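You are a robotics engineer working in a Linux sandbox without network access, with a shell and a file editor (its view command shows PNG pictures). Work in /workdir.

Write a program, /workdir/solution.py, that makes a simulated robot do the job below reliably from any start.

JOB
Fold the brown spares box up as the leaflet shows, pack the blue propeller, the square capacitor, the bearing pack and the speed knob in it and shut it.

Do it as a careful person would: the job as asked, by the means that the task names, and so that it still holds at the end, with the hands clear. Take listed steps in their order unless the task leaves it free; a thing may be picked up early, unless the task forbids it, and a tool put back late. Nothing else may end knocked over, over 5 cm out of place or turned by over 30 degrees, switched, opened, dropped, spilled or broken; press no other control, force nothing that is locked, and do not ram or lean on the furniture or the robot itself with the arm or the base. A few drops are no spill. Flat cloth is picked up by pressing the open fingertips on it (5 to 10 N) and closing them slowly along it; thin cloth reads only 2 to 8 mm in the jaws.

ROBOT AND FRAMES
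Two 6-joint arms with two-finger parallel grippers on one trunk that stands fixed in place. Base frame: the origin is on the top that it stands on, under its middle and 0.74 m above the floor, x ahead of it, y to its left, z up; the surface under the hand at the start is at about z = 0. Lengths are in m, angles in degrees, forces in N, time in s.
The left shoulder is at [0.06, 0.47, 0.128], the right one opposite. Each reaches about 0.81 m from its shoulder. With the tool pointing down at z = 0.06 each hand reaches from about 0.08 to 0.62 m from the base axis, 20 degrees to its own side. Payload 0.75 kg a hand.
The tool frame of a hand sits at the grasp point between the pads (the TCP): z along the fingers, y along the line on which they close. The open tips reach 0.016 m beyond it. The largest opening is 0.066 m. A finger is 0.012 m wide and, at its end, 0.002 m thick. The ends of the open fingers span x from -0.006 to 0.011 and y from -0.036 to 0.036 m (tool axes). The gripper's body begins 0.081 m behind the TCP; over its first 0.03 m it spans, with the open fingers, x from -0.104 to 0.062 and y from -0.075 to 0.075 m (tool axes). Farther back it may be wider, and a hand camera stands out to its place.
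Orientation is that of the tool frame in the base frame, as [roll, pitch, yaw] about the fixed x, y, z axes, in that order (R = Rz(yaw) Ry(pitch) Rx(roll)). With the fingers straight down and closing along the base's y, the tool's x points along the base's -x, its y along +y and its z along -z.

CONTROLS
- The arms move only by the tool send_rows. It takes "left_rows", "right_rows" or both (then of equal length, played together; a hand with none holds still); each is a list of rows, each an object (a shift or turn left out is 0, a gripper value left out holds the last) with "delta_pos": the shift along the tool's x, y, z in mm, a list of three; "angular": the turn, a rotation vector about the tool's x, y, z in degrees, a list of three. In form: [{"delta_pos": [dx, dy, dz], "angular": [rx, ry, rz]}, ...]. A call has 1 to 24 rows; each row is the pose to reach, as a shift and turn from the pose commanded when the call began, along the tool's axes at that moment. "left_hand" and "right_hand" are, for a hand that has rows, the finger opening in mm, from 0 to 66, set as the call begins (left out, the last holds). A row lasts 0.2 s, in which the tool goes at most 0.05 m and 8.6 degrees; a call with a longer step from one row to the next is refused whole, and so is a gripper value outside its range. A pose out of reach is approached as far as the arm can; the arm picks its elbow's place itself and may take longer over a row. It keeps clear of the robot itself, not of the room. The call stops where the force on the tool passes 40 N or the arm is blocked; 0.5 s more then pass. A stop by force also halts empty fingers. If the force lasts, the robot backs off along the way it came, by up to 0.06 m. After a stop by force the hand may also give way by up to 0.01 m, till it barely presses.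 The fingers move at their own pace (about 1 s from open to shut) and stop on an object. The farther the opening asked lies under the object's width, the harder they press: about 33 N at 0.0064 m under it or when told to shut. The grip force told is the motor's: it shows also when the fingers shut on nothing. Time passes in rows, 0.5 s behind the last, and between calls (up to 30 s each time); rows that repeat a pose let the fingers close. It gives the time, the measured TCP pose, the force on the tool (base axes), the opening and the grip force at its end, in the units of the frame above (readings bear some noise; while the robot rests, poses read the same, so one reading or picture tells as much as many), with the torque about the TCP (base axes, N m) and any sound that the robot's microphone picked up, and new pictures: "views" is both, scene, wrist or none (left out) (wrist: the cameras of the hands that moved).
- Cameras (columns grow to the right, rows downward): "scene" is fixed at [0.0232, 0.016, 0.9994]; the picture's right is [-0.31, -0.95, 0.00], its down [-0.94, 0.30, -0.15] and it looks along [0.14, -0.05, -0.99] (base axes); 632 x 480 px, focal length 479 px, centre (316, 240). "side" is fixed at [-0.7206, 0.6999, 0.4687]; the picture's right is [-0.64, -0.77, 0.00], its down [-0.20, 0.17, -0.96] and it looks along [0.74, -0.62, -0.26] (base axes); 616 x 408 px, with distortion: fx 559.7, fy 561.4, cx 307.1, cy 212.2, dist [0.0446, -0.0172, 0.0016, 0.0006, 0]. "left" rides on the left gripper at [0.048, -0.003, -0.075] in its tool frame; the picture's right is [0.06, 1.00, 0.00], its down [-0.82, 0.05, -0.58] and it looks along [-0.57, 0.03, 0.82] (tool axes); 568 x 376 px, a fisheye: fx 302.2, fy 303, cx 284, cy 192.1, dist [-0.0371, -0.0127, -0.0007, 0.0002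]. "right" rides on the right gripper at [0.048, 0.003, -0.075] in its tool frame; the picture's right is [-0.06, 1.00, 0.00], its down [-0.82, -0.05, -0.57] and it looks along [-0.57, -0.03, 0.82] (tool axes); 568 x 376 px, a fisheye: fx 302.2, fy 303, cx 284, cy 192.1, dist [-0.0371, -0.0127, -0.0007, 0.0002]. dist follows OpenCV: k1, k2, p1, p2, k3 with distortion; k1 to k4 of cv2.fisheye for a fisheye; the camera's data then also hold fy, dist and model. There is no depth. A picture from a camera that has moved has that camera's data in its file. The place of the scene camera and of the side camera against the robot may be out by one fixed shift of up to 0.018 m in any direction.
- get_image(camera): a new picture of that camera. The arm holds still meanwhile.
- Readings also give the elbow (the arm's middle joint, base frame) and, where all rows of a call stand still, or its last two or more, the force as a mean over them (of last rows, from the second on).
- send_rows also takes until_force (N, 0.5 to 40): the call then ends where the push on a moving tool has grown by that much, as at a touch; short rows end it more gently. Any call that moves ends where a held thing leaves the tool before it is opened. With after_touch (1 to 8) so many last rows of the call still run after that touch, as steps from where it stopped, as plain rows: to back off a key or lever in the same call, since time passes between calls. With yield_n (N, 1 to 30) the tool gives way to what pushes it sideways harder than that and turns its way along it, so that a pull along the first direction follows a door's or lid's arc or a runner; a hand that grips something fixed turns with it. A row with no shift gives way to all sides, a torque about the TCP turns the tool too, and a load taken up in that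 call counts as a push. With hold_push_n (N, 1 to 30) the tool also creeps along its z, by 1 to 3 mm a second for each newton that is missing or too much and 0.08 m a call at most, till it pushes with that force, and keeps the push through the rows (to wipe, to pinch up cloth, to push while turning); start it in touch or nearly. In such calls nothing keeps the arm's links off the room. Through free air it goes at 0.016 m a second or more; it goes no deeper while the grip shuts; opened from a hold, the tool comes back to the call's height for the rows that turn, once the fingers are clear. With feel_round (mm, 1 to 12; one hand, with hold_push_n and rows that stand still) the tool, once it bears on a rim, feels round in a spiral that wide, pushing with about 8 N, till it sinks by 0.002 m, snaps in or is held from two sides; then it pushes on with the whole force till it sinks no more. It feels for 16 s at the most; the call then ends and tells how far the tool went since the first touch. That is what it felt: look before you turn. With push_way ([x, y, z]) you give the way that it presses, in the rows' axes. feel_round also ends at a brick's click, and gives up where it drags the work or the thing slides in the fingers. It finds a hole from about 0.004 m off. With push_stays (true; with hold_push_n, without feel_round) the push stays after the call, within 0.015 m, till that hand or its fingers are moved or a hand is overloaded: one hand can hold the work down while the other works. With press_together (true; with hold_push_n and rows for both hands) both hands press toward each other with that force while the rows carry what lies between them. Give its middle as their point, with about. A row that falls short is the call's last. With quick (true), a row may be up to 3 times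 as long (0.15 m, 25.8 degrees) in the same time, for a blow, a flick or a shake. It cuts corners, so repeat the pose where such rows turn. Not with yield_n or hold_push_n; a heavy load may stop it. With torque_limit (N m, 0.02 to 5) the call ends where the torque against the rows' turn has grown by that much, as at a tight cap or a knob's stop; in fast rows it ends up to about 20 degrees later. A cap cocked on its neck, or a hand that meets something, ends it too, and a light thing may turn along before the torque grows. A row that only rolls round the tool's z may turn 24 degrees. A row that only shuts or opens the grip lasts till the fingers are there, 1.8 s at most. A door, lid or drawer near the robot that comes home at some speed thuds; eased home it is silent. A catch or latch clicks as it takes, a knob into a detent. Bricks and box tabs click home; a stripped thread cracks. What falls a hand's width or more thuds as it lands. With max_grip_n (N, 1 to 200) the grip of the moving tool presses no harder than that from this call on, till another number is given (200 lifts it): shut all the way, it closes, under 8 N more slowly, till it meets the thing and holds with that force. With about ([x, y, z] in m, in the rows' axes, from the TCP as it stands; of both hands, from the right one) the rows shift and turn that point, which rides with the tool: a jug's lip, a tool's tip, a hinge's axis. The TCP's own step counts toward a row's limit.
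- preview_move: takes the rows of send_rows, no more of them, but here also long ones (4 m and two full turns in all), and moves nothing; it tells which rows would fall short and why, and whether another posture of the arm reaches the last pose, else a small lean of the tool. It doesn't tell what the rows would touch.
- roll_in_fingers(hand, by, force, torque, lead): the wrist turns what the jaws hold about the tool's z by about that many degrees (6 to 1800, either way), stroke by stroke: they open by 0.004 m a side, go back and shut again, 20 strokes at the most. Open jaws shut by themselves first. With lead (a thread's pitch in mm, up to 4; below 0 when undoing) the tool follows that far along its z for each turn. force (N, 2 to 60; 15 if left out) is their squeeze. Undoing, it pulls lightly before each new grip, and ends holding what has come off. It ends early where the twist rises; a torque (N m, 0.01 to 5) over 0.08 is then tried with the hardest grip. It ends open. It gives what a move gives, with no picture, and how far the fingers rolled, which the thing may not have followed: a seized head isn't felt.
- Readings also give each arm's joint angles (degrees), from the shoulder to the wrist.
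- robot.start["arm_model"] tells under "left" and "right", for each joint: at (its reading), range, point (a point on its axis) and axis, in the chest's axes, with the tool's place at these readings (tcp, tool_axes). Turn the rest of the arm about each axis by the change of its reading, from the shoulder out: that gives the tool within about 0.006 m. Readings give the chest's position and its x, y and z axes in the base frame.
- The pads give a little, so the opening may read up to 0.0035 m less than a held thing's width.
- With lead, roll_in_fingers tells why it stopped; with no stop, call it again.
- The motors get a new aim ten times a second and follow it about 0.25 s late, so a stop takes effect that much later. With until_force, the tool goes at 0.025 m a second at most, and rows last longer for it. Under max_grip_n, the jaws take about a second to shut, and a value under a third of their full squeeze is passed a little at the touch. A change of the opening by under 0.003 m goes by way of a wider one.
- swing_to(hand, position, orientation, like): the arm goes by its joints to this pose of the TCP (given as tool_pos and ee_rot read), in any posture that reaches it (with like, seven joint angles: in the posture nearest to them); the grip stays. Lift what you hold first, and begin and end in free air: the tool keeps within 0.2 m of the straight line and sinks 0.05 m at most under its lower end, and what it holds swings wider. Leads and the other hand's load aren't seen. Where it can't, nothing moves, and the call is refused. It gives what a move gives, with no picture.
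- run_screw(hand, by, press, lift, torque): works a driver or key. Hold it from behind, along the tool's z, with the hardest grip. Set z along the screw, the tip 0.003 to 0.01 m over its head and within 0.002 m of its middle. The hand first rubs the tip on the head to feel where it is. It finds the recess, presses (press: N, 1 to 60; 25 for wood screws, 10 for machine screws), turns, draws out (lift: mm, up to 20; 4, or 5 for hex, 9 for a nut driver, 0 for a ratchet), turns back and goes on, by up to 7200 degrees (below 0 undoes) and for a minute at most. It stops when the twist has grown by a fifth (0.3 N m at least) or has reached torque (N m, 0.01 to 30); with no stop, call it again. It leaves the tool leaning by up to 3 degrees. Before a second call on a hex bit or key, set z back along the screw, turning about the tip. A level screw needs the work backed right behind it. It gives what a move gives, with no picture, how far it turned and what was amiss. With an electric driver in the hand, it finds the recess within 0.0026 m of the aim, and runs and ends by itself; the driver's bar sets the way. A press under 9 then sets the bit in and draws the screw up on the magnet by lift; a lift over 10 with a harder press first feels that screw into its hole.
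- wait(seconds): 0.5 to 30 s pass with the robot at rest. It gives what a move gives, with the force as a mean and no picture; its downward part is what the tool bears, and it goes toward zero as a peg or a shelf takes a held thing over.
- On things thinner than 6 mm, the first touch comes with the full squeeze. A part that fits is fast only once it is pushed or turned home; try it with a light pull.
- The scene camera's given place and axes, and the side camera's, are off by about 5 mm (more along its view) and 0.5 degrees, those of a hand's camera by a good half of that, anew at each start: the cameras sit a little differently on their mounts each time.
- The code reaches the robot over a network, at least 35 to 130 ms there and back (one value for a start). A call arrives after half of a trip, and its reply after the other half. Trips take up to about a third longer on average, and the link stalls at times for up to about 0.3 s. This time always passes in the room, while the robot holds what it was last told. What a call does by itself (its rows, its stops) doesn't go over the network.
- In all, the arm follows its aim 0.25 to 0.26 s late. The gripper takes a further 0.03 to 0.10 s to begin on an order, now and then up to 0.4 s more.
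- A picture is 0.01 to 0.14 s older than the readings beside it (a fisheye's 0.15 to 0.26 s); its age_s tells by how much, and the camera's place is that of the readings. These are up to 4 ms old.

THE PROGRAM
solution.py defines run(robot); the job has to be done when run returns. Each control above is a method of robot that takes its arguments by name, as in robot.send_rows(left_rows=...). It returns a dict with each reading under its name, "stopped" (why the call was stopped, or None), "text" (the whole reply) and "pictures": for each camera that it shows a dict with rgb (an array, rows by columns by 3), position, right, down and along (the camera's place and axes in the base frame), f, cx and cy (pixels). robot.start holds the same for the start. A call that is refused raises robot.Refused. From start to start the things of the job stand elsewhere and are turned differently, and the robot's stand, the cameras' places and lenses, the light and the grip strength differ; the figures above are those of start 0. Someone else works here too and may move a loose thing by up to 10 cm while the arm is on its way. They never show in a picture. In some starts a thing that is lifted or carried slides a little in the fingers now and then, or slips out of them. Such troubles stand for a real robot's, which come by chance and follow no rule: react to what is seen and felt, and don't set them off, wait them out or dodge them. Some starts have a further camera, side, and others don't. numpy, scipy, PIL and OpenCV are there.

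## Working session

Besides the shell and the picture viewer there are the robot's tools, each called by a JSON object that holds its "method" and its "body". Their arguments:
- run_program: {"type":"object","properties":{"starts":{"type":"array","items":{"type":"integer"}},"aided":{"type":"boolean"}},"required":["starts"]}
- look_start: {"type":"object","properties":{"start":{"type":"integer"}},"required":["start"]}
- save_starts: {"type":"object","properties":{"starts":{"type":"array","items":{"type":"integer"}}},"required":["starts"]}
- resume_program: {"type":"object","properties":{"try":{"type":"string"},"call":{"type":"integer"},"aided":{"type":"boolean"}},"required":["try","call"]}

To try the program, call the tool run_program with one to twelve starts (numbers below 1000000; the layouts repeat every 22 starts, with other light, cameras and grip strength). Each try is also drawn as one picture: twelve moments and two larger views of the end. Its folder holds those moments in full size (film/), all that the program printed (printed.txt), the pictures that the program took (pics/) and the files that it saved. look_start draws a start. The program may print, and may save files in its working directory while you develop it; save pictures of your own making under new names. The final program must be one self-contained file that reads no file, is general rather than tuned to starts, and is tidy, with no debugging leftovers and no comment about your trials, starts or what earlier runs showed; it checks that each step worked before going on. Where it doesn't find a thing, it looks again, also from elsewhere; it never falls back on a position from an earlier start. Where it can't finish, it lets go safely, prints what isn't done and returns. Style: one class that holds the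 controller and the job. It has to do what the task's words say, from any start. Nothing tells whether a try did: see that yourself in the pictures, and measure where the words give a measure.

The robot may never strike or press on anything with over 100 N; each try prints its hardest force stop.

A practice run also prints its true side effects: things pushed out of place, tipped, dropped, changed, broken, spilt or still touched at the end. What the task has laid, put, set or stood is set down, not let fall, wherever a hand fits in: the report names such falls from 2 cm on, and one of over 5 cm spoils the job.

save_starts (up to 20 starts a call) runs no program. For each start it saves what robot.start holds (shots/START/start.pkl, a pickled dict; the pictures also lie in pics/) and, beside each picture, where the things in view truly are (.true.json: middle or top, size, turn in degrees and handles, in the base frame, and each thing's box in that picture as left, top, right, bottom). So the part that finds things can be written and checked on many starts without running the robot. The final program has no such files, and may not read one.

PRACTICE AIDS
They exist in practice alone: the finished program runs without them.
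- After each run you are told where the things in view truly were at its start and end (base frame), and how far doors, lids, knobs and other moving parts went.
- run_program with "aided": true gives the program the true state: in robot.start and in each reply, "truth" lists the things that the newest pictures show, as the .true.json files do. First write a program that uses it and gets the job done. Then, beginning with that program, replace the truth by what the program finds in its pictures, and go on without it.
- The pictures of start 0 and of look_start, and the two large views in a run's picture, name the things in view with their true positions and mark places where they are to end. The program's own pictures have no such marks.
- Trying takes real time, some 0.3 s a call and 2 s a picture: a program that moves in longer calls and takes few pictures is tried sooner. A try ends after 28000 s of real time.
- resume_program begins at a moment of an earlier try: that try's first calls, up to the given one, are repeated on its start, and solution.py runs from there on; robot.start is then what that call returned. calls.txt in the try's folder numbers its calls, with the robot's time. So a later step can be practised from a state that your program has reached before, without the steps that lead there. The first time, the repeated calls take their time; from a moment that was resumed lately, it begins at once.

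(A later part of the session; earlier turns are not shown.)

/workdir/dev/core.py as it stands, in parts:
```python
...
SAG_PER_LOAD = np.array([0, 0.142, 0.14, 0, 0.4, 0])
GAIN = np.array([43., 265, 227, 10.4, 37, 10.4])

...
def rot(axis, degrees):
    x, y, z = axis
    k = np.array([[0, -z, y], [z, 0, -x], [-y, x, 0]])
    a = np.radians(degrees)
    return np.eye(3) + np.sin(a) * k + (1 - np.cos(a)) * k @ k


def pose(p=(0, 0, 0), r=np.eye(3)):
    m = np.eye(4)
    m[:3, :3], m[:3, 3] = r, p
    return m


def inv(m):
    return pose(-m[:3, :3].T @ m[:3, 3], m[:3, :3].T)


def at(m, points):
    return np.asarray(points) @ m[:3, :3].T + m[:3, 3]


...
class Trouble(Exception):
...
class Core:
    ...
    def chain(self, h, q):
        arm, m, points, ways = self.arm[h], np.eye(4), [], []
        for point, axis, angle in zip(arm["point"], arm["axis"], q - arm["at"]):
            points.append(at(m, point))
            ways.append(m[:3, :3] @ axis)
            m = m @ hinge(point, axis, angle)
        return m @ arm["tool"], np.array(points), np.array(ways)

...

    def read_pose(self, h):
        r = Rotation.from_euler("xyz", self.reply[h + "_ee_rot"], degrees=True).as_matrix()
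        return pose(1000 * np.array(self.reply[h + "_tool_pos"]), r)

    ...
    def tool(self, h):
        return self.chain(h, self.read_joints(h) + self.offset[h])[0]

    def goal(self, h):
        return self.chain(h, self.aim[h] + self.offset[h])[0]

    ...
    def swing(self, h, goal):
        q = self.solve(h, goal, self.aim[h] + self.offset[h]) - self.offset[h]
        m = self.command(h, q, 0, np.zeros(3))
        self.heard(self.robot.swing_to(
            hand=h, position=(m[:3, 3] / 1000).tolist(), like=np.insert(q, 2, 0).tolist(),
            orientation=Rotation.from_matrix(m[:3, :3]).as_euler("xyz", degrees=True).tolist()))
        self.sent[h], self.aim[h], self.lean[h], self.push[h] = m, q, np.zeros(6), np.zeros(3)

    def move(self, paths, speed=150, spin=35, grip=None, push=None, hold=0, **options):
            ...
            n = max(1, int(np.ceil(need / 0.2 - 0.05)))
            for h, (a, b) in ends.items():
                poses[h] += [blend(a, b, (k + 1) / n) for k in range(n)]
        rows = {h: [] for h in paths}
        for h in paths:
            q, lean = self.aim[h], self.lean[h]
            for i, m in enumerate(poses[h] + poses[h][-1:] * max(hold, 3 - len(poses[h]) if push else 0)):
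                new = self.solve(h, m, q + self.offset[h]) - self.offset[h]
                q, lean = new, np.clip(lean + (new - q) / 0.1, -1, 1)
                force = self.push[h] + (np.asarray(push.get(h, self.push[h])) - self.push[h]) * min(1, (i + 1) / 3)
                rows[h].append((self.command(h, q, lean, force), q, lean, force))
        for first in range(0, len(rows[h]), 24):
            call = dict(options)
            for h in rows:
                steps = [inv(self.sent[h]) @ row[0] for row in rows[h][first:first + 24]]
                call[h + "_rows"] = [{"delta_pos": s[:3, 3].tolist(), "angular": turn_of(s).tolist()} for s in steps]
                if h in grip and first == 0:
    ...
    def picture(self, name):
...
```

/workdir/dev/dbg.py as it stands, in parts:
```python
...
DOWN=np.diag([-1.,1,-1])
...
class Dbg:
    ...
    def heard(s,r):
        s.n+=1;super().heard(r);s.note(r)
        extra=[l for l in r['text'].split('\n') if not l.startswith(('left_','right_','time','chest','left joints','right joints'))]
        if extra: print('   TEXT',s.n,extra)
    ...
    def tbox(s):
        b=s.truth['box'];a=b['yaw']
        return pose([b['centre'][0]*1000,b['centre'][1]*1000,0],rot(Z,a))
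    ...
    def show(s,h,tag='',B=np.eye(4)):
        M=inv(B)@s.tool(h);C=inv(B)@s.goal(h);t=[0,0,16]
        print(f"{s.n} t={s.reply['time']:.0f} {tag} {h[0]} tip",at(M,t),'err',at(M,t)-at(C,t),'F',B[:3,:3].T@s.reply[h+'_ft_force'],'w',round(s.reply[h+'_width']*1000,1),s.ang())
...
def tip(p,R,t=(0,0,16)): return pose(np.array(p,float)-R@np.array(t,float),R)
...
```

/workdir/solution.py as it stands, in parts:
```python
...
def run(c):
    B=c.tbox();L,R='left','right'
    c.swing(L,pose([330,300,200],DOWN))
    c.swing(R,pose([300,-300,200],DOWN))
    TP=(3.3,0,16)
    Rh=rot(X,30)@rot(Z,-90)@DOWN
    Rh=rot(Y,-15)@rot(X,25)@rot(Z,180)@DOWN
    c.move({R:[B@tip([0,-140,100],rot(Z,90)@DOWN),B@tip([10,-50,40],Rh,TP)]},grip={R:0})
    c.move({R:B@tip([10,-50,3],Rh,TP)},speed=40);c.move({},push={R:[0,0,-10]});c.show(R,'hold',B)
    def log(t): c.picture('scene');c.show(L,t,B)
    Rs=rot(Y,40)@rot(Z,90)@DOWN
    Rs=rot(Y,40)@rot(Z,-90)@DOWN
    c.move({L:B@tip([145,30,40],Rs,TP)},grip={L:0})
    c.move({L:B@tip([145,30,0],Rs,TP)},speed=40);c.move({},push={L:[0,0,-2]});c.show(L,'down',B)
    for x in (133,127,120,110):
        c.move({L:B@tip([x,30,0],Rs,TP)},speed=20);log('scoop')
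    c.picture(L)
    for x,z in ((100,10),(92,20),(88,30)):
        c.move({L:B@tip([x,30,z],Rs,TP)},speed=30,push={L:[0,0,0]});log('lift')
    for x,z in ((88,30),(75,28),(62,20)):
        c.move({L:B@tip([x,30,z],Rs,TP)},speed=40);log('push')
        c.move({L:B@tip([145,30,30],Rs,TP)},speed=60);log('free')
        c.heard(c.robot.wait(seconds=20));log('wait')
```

```bash
cd /workdir && cat runs/008*/out.txt
```

```text
6 t=12 hold r tip [  8.4 -49.1   4.3] err [1.6 0.9 2.2] F [-0.1  2.4 15.7] w 0.0 box [0.233, -0.006, 0.002] -15.0 t0 
9 t=21 down l tip [77.2 96.2  3.5] err [-0.   2.6 13. ] F [ 1.9  1.3 18.3] w 0.0 box [0.233, -0.006, 0.002] -15.0 t0 
11 t=26 scoop l tip [78.3 94.8  3.9] err [ 4.1  8.6 12.4] F [-7.6  9.9 16. ] w 0.0 box [0.233, -0.006, 0.002] -15.0 t0 
   TEXT 12 ['left hand out of reach, approached as far as the arm can: row 1 (row 1: joint 2, 5 at its end (1 is at the shoulder); short by 0.004 m and 0.0 degrees)']
Traceback (most recent call last):
  File "/workdir/dev/dbg.py", line 39, in run
    try: f(c)
         ~^^^
  File "solution.py", line 19, in run
    c.move({L:B@tip([x,30,0],Rs,TP)},speed=20);log('scoop')
    ~~~~~~^^^^^^^^^^^^^^^^^^^^^^^^^^^^^^^^^^^^
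  File "/workdir/dev/core.py", line 197, in move
    raise Trouble(self.reply["stopped"] or "a pose was out of reach")
core.Trouble: a pose was out of reach
```

```bash
cd /workdir && python3 - <<'E'
s=open('dev/core.py').read()
s=s.replace("[43., 265, 227, 10.4, 37, 10.4]","[64., 230, 200, 100, 140, 10]")
s=s.replace("""                q, lean = new, np""","""                if not self.reaches(h, m, new):
                    raise Trouble(f"the {h} hand cannot reach {m[:3, 3].round()} {new.round()}")
                q, lean = new, np""")
s=s.replace("""    def read_pose(""","""    def reaches(self, h, goal, q, margin=1.5):
        low, high = self.arm[h]["range"].T
        near = np.linalg.norm(self.chain(h, q + self.offset[h])[0][:3, 3] - goal[:3, 3]) < 0.5
        return near and (q > low + margin).all() and (q < high - margin).all()

    def read_pose(""")
open('dev/core.py','w').write(s)
s=open('solution.py').read()
s=s.replace("""    TP=(3.3,0,16)
""","""    TP=(3.3,0,16)
    Rd=rot(Z,-60)@DOWN
    c.move({L:B@tip([0,40,25],Rd,TP)});c.move({L:B@tip([0,40,3],Rd,TP)},speed=40);c.move({},push={L:[0,0,-3]});c.show(L,'press',B)
    G=pose([200,30,0])
    c.move({L:G@tip([0,40,3],Rd,TP)},speed=40,spin=10,hold=1);c.show(L,'dragged',G);c.move({},push={L:[0,0,0]});c.move({L:G@tip([0,40,30],Rd,TP)},speed=40);c.move({L:G@tip([100,140,80],Rd,TP)});c.picture('scene');c.show(L,'up',G)
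    B=c.tbox()
""").replace("Rs=rot(Y,40)@rot(Z,-90)@DOWN","Rs=rot(Y,35)@rot(Z,-90)@DOWN").replace(",30,",",50,")
open('solution.py','w').write(s)
E
cat > tools/o <<'E'
#!/bin/bash
d=$(ls -d /workdir/runs/* | tail -1); n=$(basename $d | cut -d_ -f1)
for r in /workdir/runs/${n}_*; do echo "== $(basename $r)"; tail -n ${1:-200} $r/out.txt; done; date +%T
E
chmod +x tools/o
```

```text
(no output)
```

{"method": "run_program", "body": {"starts": [2], "aided": true}}

```text
start 2: the program ran to its end; ended at 25 s after 14 calls; force stops 0; side effects: spares box is still touched; picture: runs/009_start2/film.png
truly, at the start (base frame, m): brown spares box middle [0.233, -0.007, 0.002], turned -15.0 degrees; blue propeller middle [0.119, -0.202, 0.011], turned 91.0 degrees; brown spares box inside top [0.233, -0.006, 0.003], turned -15.0 degrees; square capacitor middle [0.235, -0.353, 0.009], turned -11.0 degrees; bearing pack middle [0.166, -0.294, 0.009], turned 126.0 degrees; speed knob middle [0.279, -0.294, 0.009], turned 113.0 degrees; brown spares box lid flap middle [0.307, 0.278, 0.002], turned to 0.0 degrees (shut 90.0, open 0.0); brown spares box inner wall middle [0.193, -0.16, 0.002], turned to -0.0 degrees (shut 90.0, open 0.0); brown spares box right front ear middle [0.313, -0.137, 0.002], turned to -0.0 degrees (shut 90.0, open 0.0); brown spares box wall top middle [0.2, -0.134, 0.002], turned to -0.0 degrees (shut 90.0, open 0.0); brown spares box front wall middle [0.206, -0.107, 0.002], turned to -0.0 degrees (shut 90.0, open 0.0); brown spares box lid middle [0.283, 0.188, 0.002], turned to -0.0 degrees (shut 90.0, open 0.0); brown spares box right lid wing middle [0.381, 0.165, 0.002], turned to 0.0 degrees (shut 90.0, open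 0.0); brown spares box left lid wing middle [0.187, 0.216, 0.002], turned to 0.0 degrees (shut 90.0, open 0.0)
truly, at the end (base frame, m): brown spares box middle [0.204, 0.027, 0.002], turned -16.0 degrees; blue propeller middle [0.117, -0.199, 0.01], turned 97.0 degrees; brown spares box inside top [0.205, 0.029, 0.003], turned -16.0 degrees; square capacitor middle [0.235, -0.353, 0.009], turned -11.0 degrees; bearing pack middle [0.166, -0.294, 0.009], turned 126.0 degrees; speed knob middle [0.279, -0.294, 0.009], turned 113.0 degrees; brown spares box front wall middle [0.176, -0.072, 0.002], turned to 0.0 degrees (shut 90.0, open 0.0); brown spares box wall top middle [0.169, -0.099, 0.002], turned to 0.0 degrees (shut 90.0, open 0.0); brown spares box inner wall middle [0.162, -0.125, 0.002], turned to 0.0 degrees (shut 90.0, open 0.0); brown spares box lid middle [0.258, 0.221, 0.002], turned to -0.0 degrees (shut 90.0, open 0.0); brown spares box right lid wing middle [0.356, 0.197, 0.002], turned to 0.0 degrees (shut 90.0, open 0.0); brown spares box right front ear middle [0.282, -0.104, 0.002], turned to 0.0 degrees (shut 90.0, open 0.0); brown spares box left front ear middle [0.069, -0.044, 0.002], turned to 0.0 degrees (shut 90.0, open 0.0); brown spares box right side middle [0.311, -0.002, 0.002], turned to 0.0 degrees (shut 90.0, open 0.0); brown spares box left side middle [0.097, 0.057, 0.002], turned to 0.1 degrees (shut 90.0, open 0.0); brown spares box back wall middle [0.232, 0.127, 0.002], turned to 0.0 degrees (shut 90.0, open 0.0)
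truly, parts that move: brown spares box lid flap turns from 90 (shut) to 0 (open) degrees: 0 at the start, 0 to 0 on the way, -0 at the end; brown spares box inner wall turns from 90 (shut) to 0 (open) degrees: -0 at the start, -0 to -0 on the way, 0 at the end; brown spares box right front ear turns from 90 (shut) to 0 (open) degrees: -0 at the start, -0 to -0 on the way, 0 at the end; brown spares box wall top turns from 90 (shut) to 0 (open) degrees: -0 at the start, -0 to -0 on the way, 0 at the end; brown spares box front wall turns from 90 (shut) to 0 (open) degrees: -0 at the start, -0 to -0 on the way, 0 at the end; brown spares box lid turns from 90 (shut) to 0 (open) degrees: -0 at the start, -0 to -0 on the way, -0 at the end; brown spares box right lid wing turns from 90 (shut) to 0 (open) degrees: 0 at the start, 0 to 0 on the way, 0 at the end; brown spares box left lid wing turns from 90 (shut) to 0 (open) degrees: 0 at the start, 0 to 0 on the way, 0 at the end
```

```bash
/workdir/tools/o
```

```text
== 009_start2
5 t=8 press l tip [ 1.3 36.7  3.8] err [-0.3 -0.4  0.8] F [ 0.3  0.4 11.3] w 65.8 box [0.233, -0.007, 0.002] -15.0 t0 
6 t=11 dragged l tip [ 3.7 36.6  3.8] err [ 2.  -0.6  0.8] F [ 3.4 -5.3  1.6] w 66.0 box [0.204, 0.025, 0.002] -16.0 t0 
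10 t=16 up l tip [102.  139.2  79.5] err [ 0.4  2.  -0.5] F [-0.3 -0.5 -2.6] w 66.0 box [0.204, 0.025, 0.002] -16.0 t0 
14 t=25 hold r tip [  7.  -48.8   4.1] err [0.2 1.2 2. ] F [-1.4  0.  16.9] w 0.0 box [0.204, 0.027, 0.002] -16.0 t0 
Traceback (most recent call last):
  File "/workdir/dev/dbg.py", line 39, in run
    try: f(c)
         ~^^^
  File "solution.py", line 21, in run
    c.move({L:B@tip([145,50,40],Rs,TP)},grip={L:0})
    ~~~~~~^^^^^^^^^^^^^^^^^^^^^^^^^^^^^^^^^^^^^^^^^
  File "/workdir/dev/core.py", line 189, in move
    raise Trouble(f"the {h} hand cannot reach {m[:3, 3].round()} {new.round()}")
core.Trouble: the left hand cannot reach [358.  45.  58.] [ 47.  70.  10.  22. 128. -47.]

02:08:11
```

```bash
cd /workdir && cat >> dev/dbg.py <<'E'
L,R='left','right';TP=(3.3,0,16)
def place2(c,G=pose([200,30,0])):
    B=c.tbox()
    c.swing(L,pose([330,300,200],DOWN));c.swing(R,pose([300,-300,200],DOWN))
    RL=rot(Z,-60)@DOWN;RR=rot(Z,60)@DOWN
    f=lambda B,z:{L:B@tip([0,180,z],RL,TP),R:B@tip([0,-60,z],RR,TP)}
    c.move(f(B,30),grip={L:0,R:0});c.move(f(B,4),speed=40);c.move({},push={L:[0,0,-3],R:[0,0,-3]})
    c.move(f(G,4),speed=40,spin=10,hold=1);c.move({},push={L:[0,0,0],R:[0,0,0]});c.move(f(G,60),speed=60);c.picture('scene');c.show(L,'up',G)
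    return c.tbox()
E
cat > solution.py <<'E'
import sys;sys.path.insert(0,'/workdir/dev')
from dbg import *
@runner
def run(c):
    B=place2(c)
    Rh=rot(Y,-15)@rot(X,25)@rot(Z,90)@DOWN
    c.move({R:B@tip([10,-50,40],Rh,TP)},grip={R:0})
    c.move({R:B@tip([10,-50,4],Rh,TP)},speed=40);c.move({},push={R:[0,0,-8]});c.show(R,'hold',B)
    def log(t): c.picture('scene');c.show(L,t,B)
    Rs=rot(Y,20)@rot(Z,-90)@DOWN;F=(3.3,33,16)
    c.move({L:B@tip([143,55,40],Rs,F)},grip={L:66})
    c.move({L:B@tip([143,55,0],Rs,F)},speed=40);c.show(L,'down',B)
    c.move({L:B@tip([129,55,0],Rs,F)},speed=20);log('scoop');c.picture(L)
    for a,r in ((10,42),(20,41),(35,38),(55,35),(75,35)):
        c.move({L:B@tip([86.5+r*np.cos(np.radians(a)),55,r*np.sin(np.radians(a))],Rs,F)},speed=20);log('lift')
    c.picture(L)
    for x,z in ((87,35),(72,30),(60,22)):
        c.move({L:B@tip([x,55,z],Rs,F)},speed=40);log('push')
        c.move({L:B@tip([125,55,25],Rs,F)},speed=60);log('free')
        c.heard(c.robot.wait(seconds=20));log('wait')
E
```

```text
(no output)
```

{"method": "run_program", "body": {"starts": [2], "aided": true}}

```text
start 2: the program ran to its end; ended at 107 s after 46 calls; force stops 0; side effects: spares box is still touched; picture: runs/010_start2/film.png
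truly, at the start (base frame, m): brown spares box middle [0.233, -0.007, 0.002], turned -15.0 degrees; blue propeller middle [0.119, -0.202, 0.011], turned 91.0 degrees; brown spares box inside top [0.233, -0.006, 0.003], turned -15.0 degrees; square capacitor middle [0.235, -0.353, 0.009], turned -11.0 degrees; bearing pack middle [0.166, -0.294, 0.009], turned 126.0 degrees; speed knob middle [0.279, -0.294, 0.009], turned 113.0 degrees; brown spares box lid flap middle [0.307, 0.278, 0.002], turned to 0.0 degrees (shut 90.0, open 0.0); brown spares box inner wall middle [0.193, -0.16, 0.002], turned to -0.0 degrees (shut 90.0, open 0.0); brown spares box right front ear middle [0.313, -0.137, 0.002], turned to -0.0 degrees (shut 90.0, open 0.0); brown spares box wall top middle [0.2, -0.134, 0.002], turned to -0.0 degrees (shut 90.0, open 0.0); brown spares box front wall middle [0.206, -0.107, 0.002], turned to -0.0 degrees (shut 90.0, open 0.0); brown spares box lid middle [0.283, 0.188, 0.002], turned to -0.0 degrees (shut 90.0, open 0.0); brown spares box right lid wing middle [0.381, 0.165, 0.002], turned to 0.0 degrees (shut 90.0, open 0.0); brown spares box left lid wing middle [0.187, 0.216, 0.002], turned to 0.0 degrees (shut 90.0, open 0.0)
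truly, at the end (base frame, m): brown spares box middle [0.213, 0.025, 0.002], turned -6.0 degrees; blue propeller middle [0.12, -0.2, 0.01], turned 90.0 degrees; brown spares box inside top [0.213, 0.026, 0.003], turned -6.0 degrees; square capacitor middle [0.235, -0.353, 0.009], turned -11.0 degrees; bearing pack middle [0.166, -0.294, 0.009], turned 126.0 degrees; speed knob middle [0.279, -0.294, 0.009], turned 113.0 degrees; brown spares box front wall middle [0.202, -0.078, 0.002], turned to 0.0 degrees (shut 90.0, open 0.0); brown spares box right back ear middle [0.334, 0.115, 0.002], turned to 0.0 degrees (shut 90.0, open 0.0); brown spares box right side middle [0.323, 0.013, 0.002], turned to 1.2 degrees (shut 90.0, open 0.0); brown spares box wall top middle [0.199, -0.105, 0.002], turned to -0.0 degrees (shut 90.0, open 0.0); brown spares box inner wall middle [0.196, -0.132, 0.002], turned to -0.0 degrees (shut 90.0, open 0.0); brown spares box right front ear middle [0.311, -0.091, 0.002], turned to 0.0 degrees (shut 90.0, open 0.0); brown spares box back wall middle [0.224, 0.127, 0.002], turned to 0.0 degrees (shut 90.0, open 0.0); brown spares box left front ear middle [0.092, -0.068, 0.002], turned to 0.0 degrees (shut 90.0, open 0.0); brown spares box left side middle [0.103, 0.037, 0.002], turned to 0.1 degrees (shut 90.0, open 0.0); brown spares box right lid wing middle [0.335, 0.217, 0.002], turned to 0.1 degrees (shut 90.0, open 0.0)
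truly, parts that move: brown spares box lid flap turns from 90 (shut) to 0 (open) degrees: 0 at the start, 0 to 0.1 on the way, 0.1 at the end; brown spares box inner wall turns from 90 (shut) to 0 (open) degrees: -0 at the start, -0 to -0 on the way, -0 at the end; brown spares box right front ear turns from 90 (shut) to 0 (open) degrees: -0 at the start, -0 to -0 on the way, 0 at the end; brown spares box wall top turns from 90 (shut) to 0 (open) degrees: -0 at the start, -0 to -0 on the way, -0 at the end; brown spares box front wall turns from 90 (shut) to 0 (open) degrees: -0 at the start, -0 to -0 on the way, 0 at the end; brown spares box lid turns from 90 (shut) to 0 (open) degrees: -0 at the start, -0 to -0 on the way, -0 at the end; brown spares box right lid wing turns from 90 (shut) to 0 (open) degrees: 0 at the start, 0 to 0.1 on the way, 0.1 at the end; brown spares box left lid wing turns from 90 (shut) to 0 (open) degrees: 0 at the start, 0 to 0.2 on the way, 0.2 at the end
```

```bash
/workdir/tools/o
```

```text
== 010_start2
9 t=15 up l tip [  1.2 178.6  59.4] err [-0.4  1.5 -0.6] F [ 0.   0.9 -2.7] w 0.0 box [0.215, 0.023, 0.002] -7.0 t0 
12 t=20 hold r tip [  8.5 -46.    7.2] err [-1.1  1.   1.8] F [-0.7 -2.4 14.7] w 0.0 box [0.215, 0.024, 0.002] -7.0 t0 
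14 t=24 down l tip [113.2  52.2  12.1] err [1.2 0.5 0.9] F [ 0.6 -0.5  5.3] w 65.8 box [0.215, 0.024, 0.002] -7.0 t0 
16 t=25 scoop l tip [105.   54.6  12.4] err [7.  2.9 1.2] F [11.2 -6.9 -0.9] w 66.0 box [0.214, 0.024, 0.002] -7.0 t0 
19 t=26 lift l tip [96.6 51.4 17.9] err [-0.2 -0.3 -0.7] F [ 2.  -1.7 -2.2] w 66.0 box [0.213, 0.025, 0.002] -6.0 t0 RS=1
21 t=28 lift l tip [93.2 52.5 24.1] err [-0.8  0.8 -1.2] F [ 4.9 -4.2 -1.9] w 66.0 box [0.213, 0.025, 0.002] -6.0 t0 RS=1
23 t=29 lift l tip [86.8 51.7 32. ] err [ 0.2 -0.  -1.1] F [ 7.3 -5.4 -1.4] w 66.0 box [0.213, 0.025, 0.002] -6.0 t0 RS=1
25 t=31 lift l tip [76.  51.9 39.2] err [ 0.4  0.2 -0.8] F [ 7.1 -6.5 -0.5] w 66.0 box [0.213, 0.025, 0.002] -6.0 t0 RS=1
27 t=32 lift l tip [65.  51.8 44.1] err [ 0.5  0.1 -1. ] F [ 6.2 -6.4 -2.1] w 66.0 box [0.213, 0.025, 0.002] -6.0 t0 RS=1
30 t=34 push l tip [56.1 51.5 45.6] err [ 0.1 -0.2 -0.7] F [ 5.9 -5.3 -0.8] w 66.0 box [0.213, 0.025, 0.002] -6.0 t0 RS=1
32 t=35 free l tip [94.4 52.9 34.8] err [ 0.5  1.2 -1.5] F [-6.5  5.5 -0.7] w 66.0 box [0.213, 0.025, 0.002] -6.0 t0 RS=1
34 t=56 wait l tip [96.7 52.3 34.8] err [ 2.7  0.6 -1.4] F [-2.8  1.9  0. ] w 66.0 box [0.213, 0.025, 0.002] -6.0 t0 RS=1
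36 t=58 push l tip [41.5 51.4 40. ] err [ 0.5 -0.3 -1.2] F [ 6.3 -5.8 -1.3] w 66.0 box [0.213, 0.025, 0.002] -6.0 t0 RS=1
38 t=60 free l tip [93.5 53.5 34.8] err [-0.5  1.8 -1.4] F [-7.2  5.5 -0.8] w 66.0 box [0.213, 0.025, 0.002] -6.0 t0 RS=1
40 t=81 wait l tip [96.  53.3 34.7] err [ 2.   1.6 -1.6] F [-2.2  2.2  0.6] w 66.0 box [0.213, 0.025, 0.002] -6.0 t0 RS=1
42 t=84 push l tip [29.4 52.1 32.3] err [ 0.4  0.4 -1. ] F [ 5.7 -6.1 -1.4] w 66.0 box [0.213, 0.025, 0.002] -6.0 t0 RS=1
44 t=86 free l tip [93.4 53.1 34.6] err [-0.5  1.4 -1.7] F [-6.7  5.6 -0.1] w 66.0 box [0.213, 0.025, 0.002] -6.0 t0 RS=1
46 t=106 wait l tip [96.3 52.6 35.2] err [ 2.4  0.9 -1.1] F [-2.9  1.6  0.9] w 66.0 box [0.213, 0.025, 0.002] -6.0 t0 RS=1
02:10:06
```

```bash
cd /workdir && cat > solution.py <<'E'
import sys;sys.path.insert(0,'/workdir/dev')
from dbg import *
@runner
def run(c):
    c.swing(L,pose([330,300,200],DOWN));c.swing(R,pose([300,-300,200],DOWN))
    RL=rot(Z,-60)@DOWN;RR=rot(Z,60)@DOWN
    f=lambda B,z:{L:B@tip([0,180,z],RL,TP),R:B@tip([0,-60,z],RR,TP)}
    for G,F,v in ((pose([230,60,0],rot(Z,-15)),2,40),(pose([230,60,0],rot(Z,0)),2,40),(pose([230,60,0],rot(Z,-15)),8,40),(pose([210,100,0],rot(Z,-15)),4,15)):
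        B=c.tbox()
        c.move(f(B,20),grip={L:0,R:0});c.move(f(B,4),speed=40);c.move({},push={L:[0,0,-F],R:[0,0,-F]})
        c.move(f(G,4),speed=v,spin=10,hold=1);c.picture('scene');c.show(L,'drag',G);c.show(R,'drag',G);c.move({},push={L:[0,0,0],R:[0,0,0]});c.move(f(G,20),speed=60)
    B=c.tbox()
    Rh=rot(Y,-15)@rot(X,25)@rot(Z,90)@DOWN
    c.move({R:B@tip([10,-30,40],Rh,TP),L:B@tip([100,150,40],RL,TP)},grip={R:0})
    c.move({R:B@tip([10,-30,6],Rh,TP)},speed=40);c.move({},push={R:[0,0,-12]});c.show(R,'hold',B)
    F=(3.3,33,16)
    def log(t): c.picture('scene');print(t,at(inv(B)@c.tool(L),F),B[:3,:3].T@c.reply['left_ft_force'],c.truth['RS']['now'],c.truth['box']['centre'])
    for tilt,deep in ((20,3),(35,3),(35,8)):
        Rs=rot(Y,tilt)@rot(Z,-90)@DOWN;B=c.tbox()
        c.move({L:B@tip([143,55,20],Rs,F)},grip={L:66})
        c.move({L:B@tip([143,55,0],Rs,F)},speed=40);log(f'down {tilt} {deep}')
        c.move({L:B@tip([135-deep,55,0],Rs,F)},speed=20);log('scoop');c.picture(L)
        for z in (2,4,6,9,13,18):
            c.move({L:B@tip([86.5-deep+np.sqrt(48.5**2-z*z),55,z],Rs,F)},speed=10);log('lift')
        c.picture(L)
        if c.truth['RS']['now']>10: break
    for x,z in ((105,25),(87,35),(72,30),(60,22)):
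        c.move({L:B@tip([x,55,z],Rs,F)},speed=40);log('push')
        c.move({L:B@tip([x+35,55,z*.5],Rs,F)},speed=60);log('free')
        c.heard(c.robot.wait(seconds=20));log('wait')
E
```

```text
(no output)
```

{"method": "run_program", "body": {"starts": [2], "aided": true}}

```text
start 2: the program ran to its end; ended at 177 s after 114 calls; force stops 0; side effects: spares box is still touched; picture: runs/011_start2/film.png
truly, at the start (base frame, m): brown spares box middle [0.233, -0.007, 0.002], turned -15.0 degrees; blue propeller middle [0.119, -0.202, 0.011], turned 91.0 degrees; brown spares box inside top [0.233, -0.006, 0.003], turned -15.0 degrees; square capacitor middle [0.235, -0.353, 0.009], turned -11.0 degrees; bearing pack middle [0.166, -0.294, 0.009], turned 126.0 degrees; speed knob middle [0.279, -0.294, 0.009], turned 113.0 degrees; brown spares box lid flap middle [0.307, 0.278, 0.002], turned to 0.0 degrees (shut 90.0, open 0.0); brown spares box inner wall middle [0.193, -0.16, 0.002], turned to -0.0 degrees (shut 90.0, open 0.0); brown spares box right front ear middle [0.313, -0.137, 0.002], turned to -0.0 degrees (shut 90.0, open 0.0); brown spares box wall top middle [0.2, -0.134, 0.002], turned to -0.0 degrees (shut 90.0, open 0.0); brown spares box front wall middle [0.206, -0.107, 0.002], turned to -0.0 degrees (shut 90.0, open 0.0); brown spares box lid middle [0.283, 0.188, 0.002], turned to -0.0 degrees (shut 90.0, open 0.0); brown spares box right lid wing middle [0.381, 0.165, 0.002], turned to 0.0 degrees (shut 90.0, open 0.0); brown spares box left lid wing middle [0.187, 0.216, 0.002], turned to 0.0 degrees (shut 90.0, open 0.0)
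truly, at the end (base frame, m): brown spares box middle [0.213, 0.095, 0.002], turned -11.0 degrees; blue propeller middle [0.119, -0.2, 0.01], turned 91.0 degrees; brown spares box inside top [0.214, 0.097, 0.003], turned -11.0 degrees; square capacitor middle [0.235, -0.353, 0.009], turned -11.0 degrees; bearing pack middle [0.166, -0.294, 0.009], turned 126.0 degrees; speed knob middle [0.279, -0.294, 0.009], turned 113.0 degrees; brown spares box right back ear middle [0.342, 0.174, 0.002], turned to 0.0 degrees (shut 90.0, open 0.0); brown spares box front wall middle [0.193, -0.006, 0.002], turned to 0.1 degrees (shut 90.0, open 0.0); brown spares box right side middle [0.322, 0.074, 0.002], turned to 0.0 degrees (shut 90.0, open 0.0); brown spares box wall top middle [0.188, -0.033, 0.002], turned to -0.0 degrees (shut 90.0, open 0.0); brown spares box back wall middle [0.233, 0.196, 0.002], turned to 0.0 degrees (shut 90.0, open 0.0); brown spares box left side middle [0.105, 0.116, 0.002], turned to 0.2 degrees (shut 90.0, open 0.0); brown spares box inner wall middle [0.183, -0.06, 0.002], turned to -0.0 degrees (shut 90.0, open 0.0); brown spares box right front ear middle [0.301, -0.029, 0.002], turned to 0.0 degrees (shut 90.0, open 0.0); brown spares box left front ear middle [0.085, 0.013, 0.002], turned to 0.0 degrees (shut 90.0, open 0.0); brown spares box right lid wing middle [0.351, 0.276, 0.002], turned to 0.1 degrees (shut 90.0, open 0.0)
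truly, parts that move: brown spares box lid flap turns from 90 (shut) to 0 (open) degrees: 0 at the start, 0 to 0.1 on the way, 0.1 at the end; brown spares box inner wall turns from 90 (shut) to 0 (open) degrees: -0 at the start, -0 to -0 on the way, -0 at the end; brown spares box right front ear turns from 90 (shut) to 0 (open) degrees: -0 at the start, -0 to -0 on the way, 0 at the end; brown spares box wall top turns from 90 (shut) to 0 (open) degrees: -0 at the start, -0 to -0 on the way, -0 at the end; brown spares box front wall turns from 90 (shut) to 0 (open) degrees: -0 at the start, -0 to 0.1 on the way, 0.1 at the end; brown spares box lid turns from 90 (shut) to 0 (open) degrees: -0 at the start, -0 to -0 on the way, -0 at the end; brown spares box right lid wing turns from 90 (shut) to 0 (open) degrees: 0 at the start, 0 to 0.2 on the way, 0.1 at the end; brown spares box left lid wing turns from 90 (shut) to 0 (open) degrees: 0 at the start, 0 to 0.1 on the way, 0.1 at the end
```

```bash
/workdir/tools/o
```

```text
== 011_start2
7 t=11 drag l tip [  1.3 177.9   3.2] err [-0.3  0.8 -0.8] F [ 4.4 -3.  -1.2] w 0.0 box [0.233, 0.041, 0.002] -15.0 t0 
7 t=11 drag r tip [  4.3 -59.1   3.7] err [ 2.7 -1.9 -0.3] F [-0.4 -7.5  3.8] w 0.0 box [0.233, 0.041, 0.002] -15.0 t0 
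14 t=19 drag l tip [  2.6 177.9   3.3] err [ 0.9  0.7 -0.7] F [ 4.2 -2.9  0.3] w 0.0 box [0.236, 0.056, 0.002] -11.0 t0 
14 t=19 drag r tip [ -0.1 -58.    3.7] err [-1.8 -0.8 -0.3] F [-4.  -8.5  4.1] w 0.0 box [0.236, 0.056, 0.002] -11.0 t0 
21 t=26 drag l tip [ -2.9 175.2   3.2] err [-4.5 -1.9 -0.8] F [-8.6  0.9 12.4] w 0.0 box [0.236, 0.056, 0.002] -11.0 t0 
21 t=26 drag r tip [ 11.1 -59.9   3.4] err [ 9.5 -2.8 -0.6] F [ 2.8 -8.9 12.1] w 0.0 box [0.236, 0.056, 0.002] -11.0 t0 
28 t=36 drag l tip [  1.1 177.4   3.4] err [-0.5  0.2 -0.6] F [ 2.1 -2.   1.6] w 0.0 box [0.22, 0.092, 0.002] -14.0 t0 
28 t=36 drag r tip [ 10.9 -58.8   3.6] err [ 9.3 -1.7 -0.4] F [ 2.7 -9.8  5.7] w 0.0 box [0.22, 0.092, 0.002] -14.0 t0 
33 t=44 hold r tip [  9.2 -27.7   7.1] err [-0.4 -0.7 -0.2] F [ 0.3  0.6 18.9] w 0.0 box [0.219, 0.094, 0.002] -14.0 t0 
down 20 3 [143.3  54.6   0.9] [ 1.6 -0.4  4.6] 0.1 [0.219, 0.094, 0.002]
scoop [138.   56.5   1.5] [10.5 -4.8 -1.3] 0.6 [0.218, 0.094, 0.002]
lift [136.8  57.5   1.9] [ 6.8 -1.6 -2.9] 1.3 [0.217, 0.094, 0.002]
lift [133.7  55.1   5. ] [ 2.4 -2.4 -2.5] 1.3 [0.217, 0.094, 0.002]
lift [131.   54.8   5.8] [-0.7  1.  -1.9] 1.3 [0.217, 0.094, 0.002]
lift [130.5  55.1   7.3] [-0.8  1.1 -3.3] 1.3 [0.217, 0.094, 0.002]
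lift [130.   55.4  11.9] [ 0.   0.7 -3.1] 1.3 [0.217, 0.094, 0.002]
lift [129.5  54.6  18.3] [ 7.3 -3.5 -1.6] 1.3 [0.217, 0.094, 0.002]
down 35 3 [144.9  56.    0.9] [ 2.7 -1.3  5.7] 1.3 [0.217, 0.094, 0.002]
scoop [138.4  58.    1.3] [13.  -5.4 -1.3] 1.3 [0.216, 0.094, 0.002]
lift [137.6  58.5   1.8] [ 6.8 -0.6 -3.4] 1.8 [0.216, 0.094, 0.002]
lift [136.4  57.    4.6] [ 6.4 -2.4 -2.4] 0.9 [0.216, 0.094, 0.002]
lift [133.   54.9   5.7] [ 1.5 -1.2 -2.6] 0.9 [0.216, 0.094, 0.002]
lift [132.3  55.1   9. ] [ 2.4 -1.  -1.9] 0.9 [0.216, 0.094, 0.002]
lift [131.6  54.8  12.5] [ 6.5 -2.4 -2.4] 0.9 [0.216, 0.094, 0.002]
lift [129.1  55.8  16.6] [ 9.  -5.3 -0.9] 0.9 [0.216, 0.094, 0.002]
down 35 8 [144.4  56.6   1.1] [ 3.8 -1.3  6.8] 0.9 [0.216, 0.094, 0.002]
scoop [136.1  60.2   1.4] [12.3 -4.3 -0.4] 0.0 [0.213, 0.095, 0.002]
lift [135.7  60.2   2.6] [ 9.2 -2.9 -2. ] 0.7 [0.213, 0.095, 0.002]
lift [129.   55.8   4.8] [ 0.6  0.5 -1.1] 0.0 [0.213, 0.095, 0.002]
lift [127.1  54.3   7.2] [-1.3  1.  -2.2] 0.0 [0.213, 0.095, 0.002]
lift [126.3  54.5   7.8] [-0.2 -0.6 -3.1] 0.0 [0.213, 0.095, 0.002]
lift [127.3  54.   13.9] [ 8.7 -5.  -0.9] 0.0 [0.213, 0.095, 0.002]
lift [123.4  56.   17.1] [ 5.  -1.7 -1.6] 0.0 [0.213, 0.095, 0.002]
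push [105.2  55.6  24.7] [ 7.4 -4.6 -2.2] 0.0 [0.213, 0.095, 0.002]
free [140.1  56.3  12.4] [-8.   4.   0.5] 0.0 [0.213, 0.095, 0.002]
wait [142.4  56.6  11.5] [-3.   1.3  0.7] 0.0 [0.213, 0.095, 0.002]
push [88.7 56.4 33.9] [ 7.  -3.8 -1.4] 0.0 [0.213, 0.095, 0.002]
free [121.8  56.3  17.3] [-8.   3.7 -0.4] 0.0 [0.213, 0.095, 0.002]
wait [124.   56.3  17. ] [-2.4  1.6  0. ] 0.0 [0.213, 0.095, 0.002]
push [72.5 55.2 29. ] [ 6.8 -4.4 -2.2] 0.0 [0.213, 0.095, 0.002]
free [107.2  57.2  13.7] [-6.1  3.3 -0.3] 0.0 [0.213, 0.095, 0.002]
wait [109.7  56.8  14. ] [-1.2  2.1  0.9] 0.0 [0.213, 0.095, 0.002]
push [61.1 55.7 21.8] [ 6.3 -3.2 -1.2] 0.0 [0.213, 0.095, 0.002]
free [95.2 56.5 10.8] [-5.7  3.4  1.2] 0.0 [0.213, 0.095, 0.002]
wait [97.6 56.5 10.3] [-1.4 -0.1  0.4] 0.0 [0.213, 0.095, 0.002]
02:13:11
```

```bash
cd /workdir && cat > tools/pv.py <<'E'
import sys,glob;sys.path.insert(0,'/workdir/dev')
from dbg import *
run=sorted(glob.glob('runs/*'))[-1]
P=[p for p in pickle.load(open(run+'/pics.pkl','rb')) if p['name']=='left']
ims=[cv2.resize(p['rgb'][60:220,290:490,::-1],None,fx=3,fy=3,interpolation=cv2.INTER_CUBIC) for p in P[::2]]
cv2.imwrite('view/a.png',np.hstack(ims))
E
python3 tools/pv.py
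```

```text
(no output)
```

View /workdir/view/a.png

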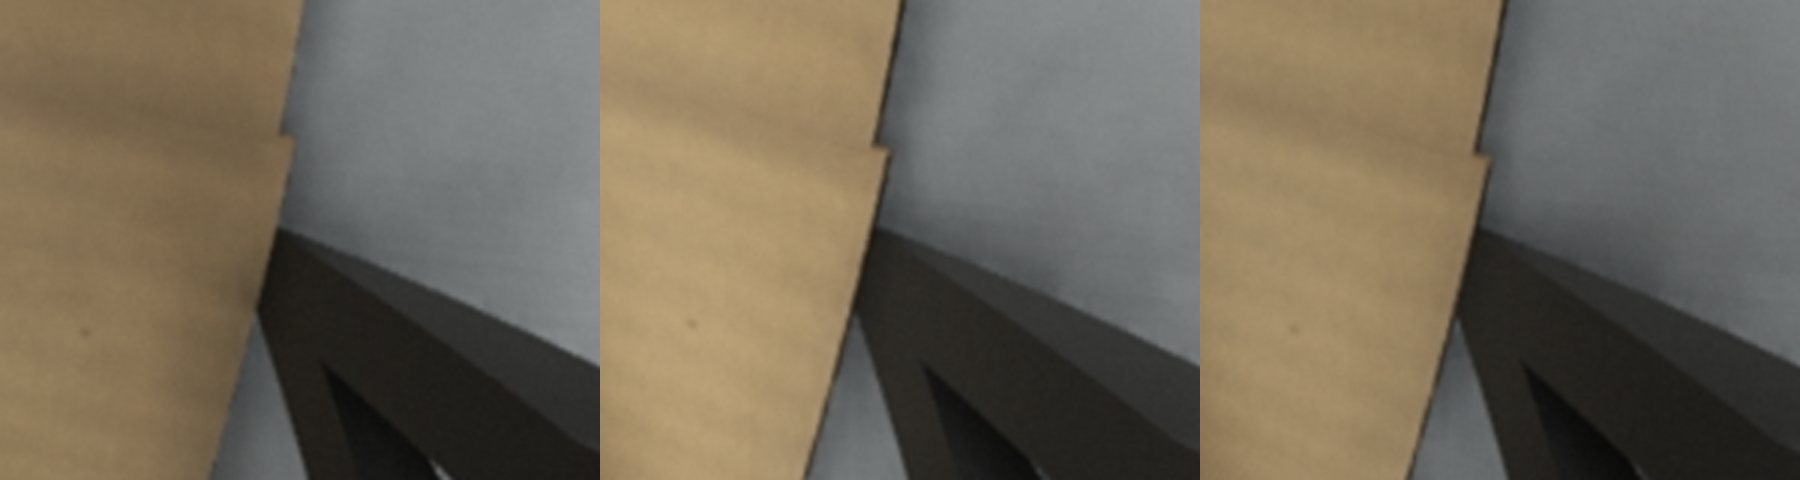

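```bash
cd /workdir && cat > solution.py <<'E'
import sys;sys.path.insert(0,'/workdir/dev')
from dbg import *
@runner
def run(c):
    c.swing(L,pose([330,300,200],DOWN));c.swing(R,pose([300,-300,200],DOWN))
    B=c.tbox()
    Rh=rot(Y,-10)@rot(X,35)@rot(Z,90)@DOWN
    c.move({R:B@tip([-10,55,40],Rh,TP)},grip={R:0})
    c.move({R:B@tip([-10,55,6],Rh,TP)},speed=40);c.move({},push={R:[0,0,-15]});c.show(R,'hold',B)
    F=(3.3,31,16.5)
    def log(t): c.picture('scene');print(t,at(inv(B)@c.tool(L),F),B[:3,:3].T@c.reply['left_ft_force'],c.truth.get('RS',{}).get('now'),c.truth['box']['centre'],c.truth['box']['yaw'])
    for tilt,f in ((20,4),(20,8),(20,14)):
        Rs=rot(Y,tilt)@rot(Z,-90)@DOWN;B=c.tbox();W=B[:3,:3]
        c.move({L:B@tip([141,55,20],Rs,F)},grip={L:66},push={L:[0,0,0]})
        c.move({L:B@tip([141,55,0],Rs,F)},speed=40);log(f'down {tilt} {f}')
        c.move({L:B@tip([135,55,0],Rs,F)},speed=20,push={L:W@[-2,0,-2]});c.move({},push={L:W@[-f,0,-2]});log('scoop')
        for z in (2,4,6,9,13,18):
            c.move({L:B@tip([86.5+np.sqrt(48.5**2-z*z),55,z],Rs,F)},speed=10,push={L:W@[-f,0,0]});log('lift')
        if c.truth['RS']['now']>10: break
    for x,z in ((105,25),(87,35),(72,30),(60,22)):
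        c.move({L:B@tip([x,55,z],Rs,F)},speed=40,push={L:[0,0,0]});log('push')
        c.move({L:B@tip([x+35,55,z*.5],Rs,F)},speed=60);log('free')
        c.heard(c.robot.wait(seconds=20));log('wait')
E
```

```text
(no output)
```

{"method": "run_program", "body": {"starts": [2], "aided": true}}

```text
start 2: the program ran to its end; ended at 9 s after 5 calls; force stops 0; side effects: spares box is still touched; picture: runs/012_start2/film.png
truly, at the start (base frame, m): brown spares box middle [0.233, -0.007, 0.002], turned -15.0 degrees; blue propeller middle [0.119, -0.202, 0.011], turned 91.0 degrees; brown spares box inside top [0.233, -0.006, 0.003], turned -15.0 degrees; square capacitor middle [0.235, -0.353, 0.009], turned -11.0 degrees; bearing pack middle [0.166, -0.294, 0.009], turned 126.0 degrees; speed knob middle [0.279, -0.294, 0.009], turned 113.0 degrees; brown spares box lid flap middle [0.307, 0.278, 0.002], turned to 0.0 degrees (shut 90.0, open 0.0); brown spares box inner wall middle [0.193, -0.16, 0.002], turned to -0.0 degrees (shut 90.0, open 0.0); brown spares box right front ear middle [0.313, -0.137, 0.002], turned to -0.0 degrees (shut 90.0, open 0.0); brown spares box wall top middle [0.2, -0.134, 0.002], turned to -0.0 degrees (shut 90.0, open 0.0); brown spares box front wall middle [0.206, -0.107, 0.002], turned to -0.0 degrees (shut 90.0, open 0.0); brown spares box lid middle [0.283, 0.188, 0.002], turned to -0.0 degrees (shut 90.0, open 0.0); brown spares box right lid wing middle [0.381, 0.165, 0.002], turned to 0.0 degrees (shut 90.0, open 0.0); brown spares box left lid wing middle [0.187, 0.216, 0.002], turned to 0.0 degrees (shut 90.0, open 0.0)
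truly, at the end (base frame, m): brown spares box middle [0.233, -0.006, 0.002], turned -15.0 degrees; blue propeller middle [0.119, -0.201, 0.011], turned 91.0 degrees; brown spares box inside top [0.233, -0.004, 0.003], turned -15.0 degrees; square capacitor middle [0.235, -0.353, 0.009], turned -11.0 degrees; bearing pack middle [0.166, -0.294, 0.009], turned 126.0 degrees; speed knob middle [0.279, -0.294, 0.009], turned 113.0 degrees; brown spares box back wall middle [0.259, 0.094, 0.002], turned to 0.1 degrees (shut 90.0, open 0.0); brown spares box left side middle [0.126, 0.022, 0.002], turned to 0.1 degrees (shut 90.0, open 0.0); brown spares box left back ear middle [0.152, 0.121, 0.002], turned to 0.1 degrees (shut 90.0, open 0.0); brown spares box right side middle [0.34, -0.034, 0.002], turned to 0.1 degrees (shut 90.0, open 0.0); brown spares box right back ear middle [0.365, 0.066, 0.002], turned to 0.1 degrees (shut 90.0, open 0.0); brown spares box front wall middle [0.207, -0.106, 0.002], turned to -0.0 degrees (shut 90.0, open 0.0); brown spares box lid middle [0.283, 0.189, 0.002], turned to -0.0 degrees (shut 90.0, open 0.0); brown spares box left lid wing middle [0.187, 0.217, 0.002], turned to 0.0 degrees (shut 90.0, open 0.0); brown spares box wall top middle [0.2, -0.132, 0.002], turned to -0.0 degrees (shut 90.0, open 0.0); brown spares box left front ear middle [0.099, -0.08, 0.002], turned to -0.0 degrees (shut 90.0, open 0.0)
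truly, parts that move: brown spares box lid flap turns from 90 (shut) to 0 (open) degrees: 0 at the start, 0 to 0 on the way, 0 at the end; brown spares box inner wall turns from 90 (shut) to 0 (open) degrees: -0 at the start, -0 to -0 on the way, -0 at the end; brown spares box right front ear turns from 90 (shut) to 0 (open) degrees: -0 at the start, -0 to -0 on the way, -0 at the end; brown spares box wall top turns from 90 (shut) to 0 (open) degrees: -0 at the start, -0 to -0 on the way, -0 at the end; brown spares box front wall turns from 90 (shut) to 0 (open) degrees: -0 at the start, -0 to -0 on the way, -0 at the end; brown spares box lid turns from 90 (shut) to 0 (open) degrees: -0 at the start, -0 to -0 on the way, -0 at the end; brown spares box right lid wing turns from 90 (shut) to 0 (open) degrees: 0 at the start, 0 to 0 on the way, 0 at the end; brown spares box left lid wing turns from 90 (shut) to 0 (open) degrees: 0 at the start, 0 to 0 on the way, 0 at the end
```

```bash
/workdir/tools/o
```

```text
== 012_start2
5 t=9 hold r tip [-11.1  58.2   8.5] err [-0.8  0.5  0.6] F [-0.4 -2.4 22.2] w 0.0 box [0.233, -0.006, 0.002] -15.0 t0 
Traceback (most recent call last):
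  File "/workdir/dev/dbg.py", line 39, in run
    try: f(c)
         ~^^^
  File "solution.py", line 14, in run
    c.move({L:B@tip([141,55,20],Rs,F)},grip={L:66},push={L:[0,0,0]})
    ~~~~~~^^^^^^^^^^^^^^^^^^^^^^^^^^^^^^^^^^^^^^^^^^^^^^^^^^^^^^^^^^
  File "/workdir/dev/core.py", line 189, in move
    raise Trouble(f"the {h} hand cannot reach {m[:3, 3].round()} {new.round()}")
core.Trouble: the left hand cannot reach [360.  14.  46.] [ 51.  67.  14.  14. 117. -52.]

02:14:37
```

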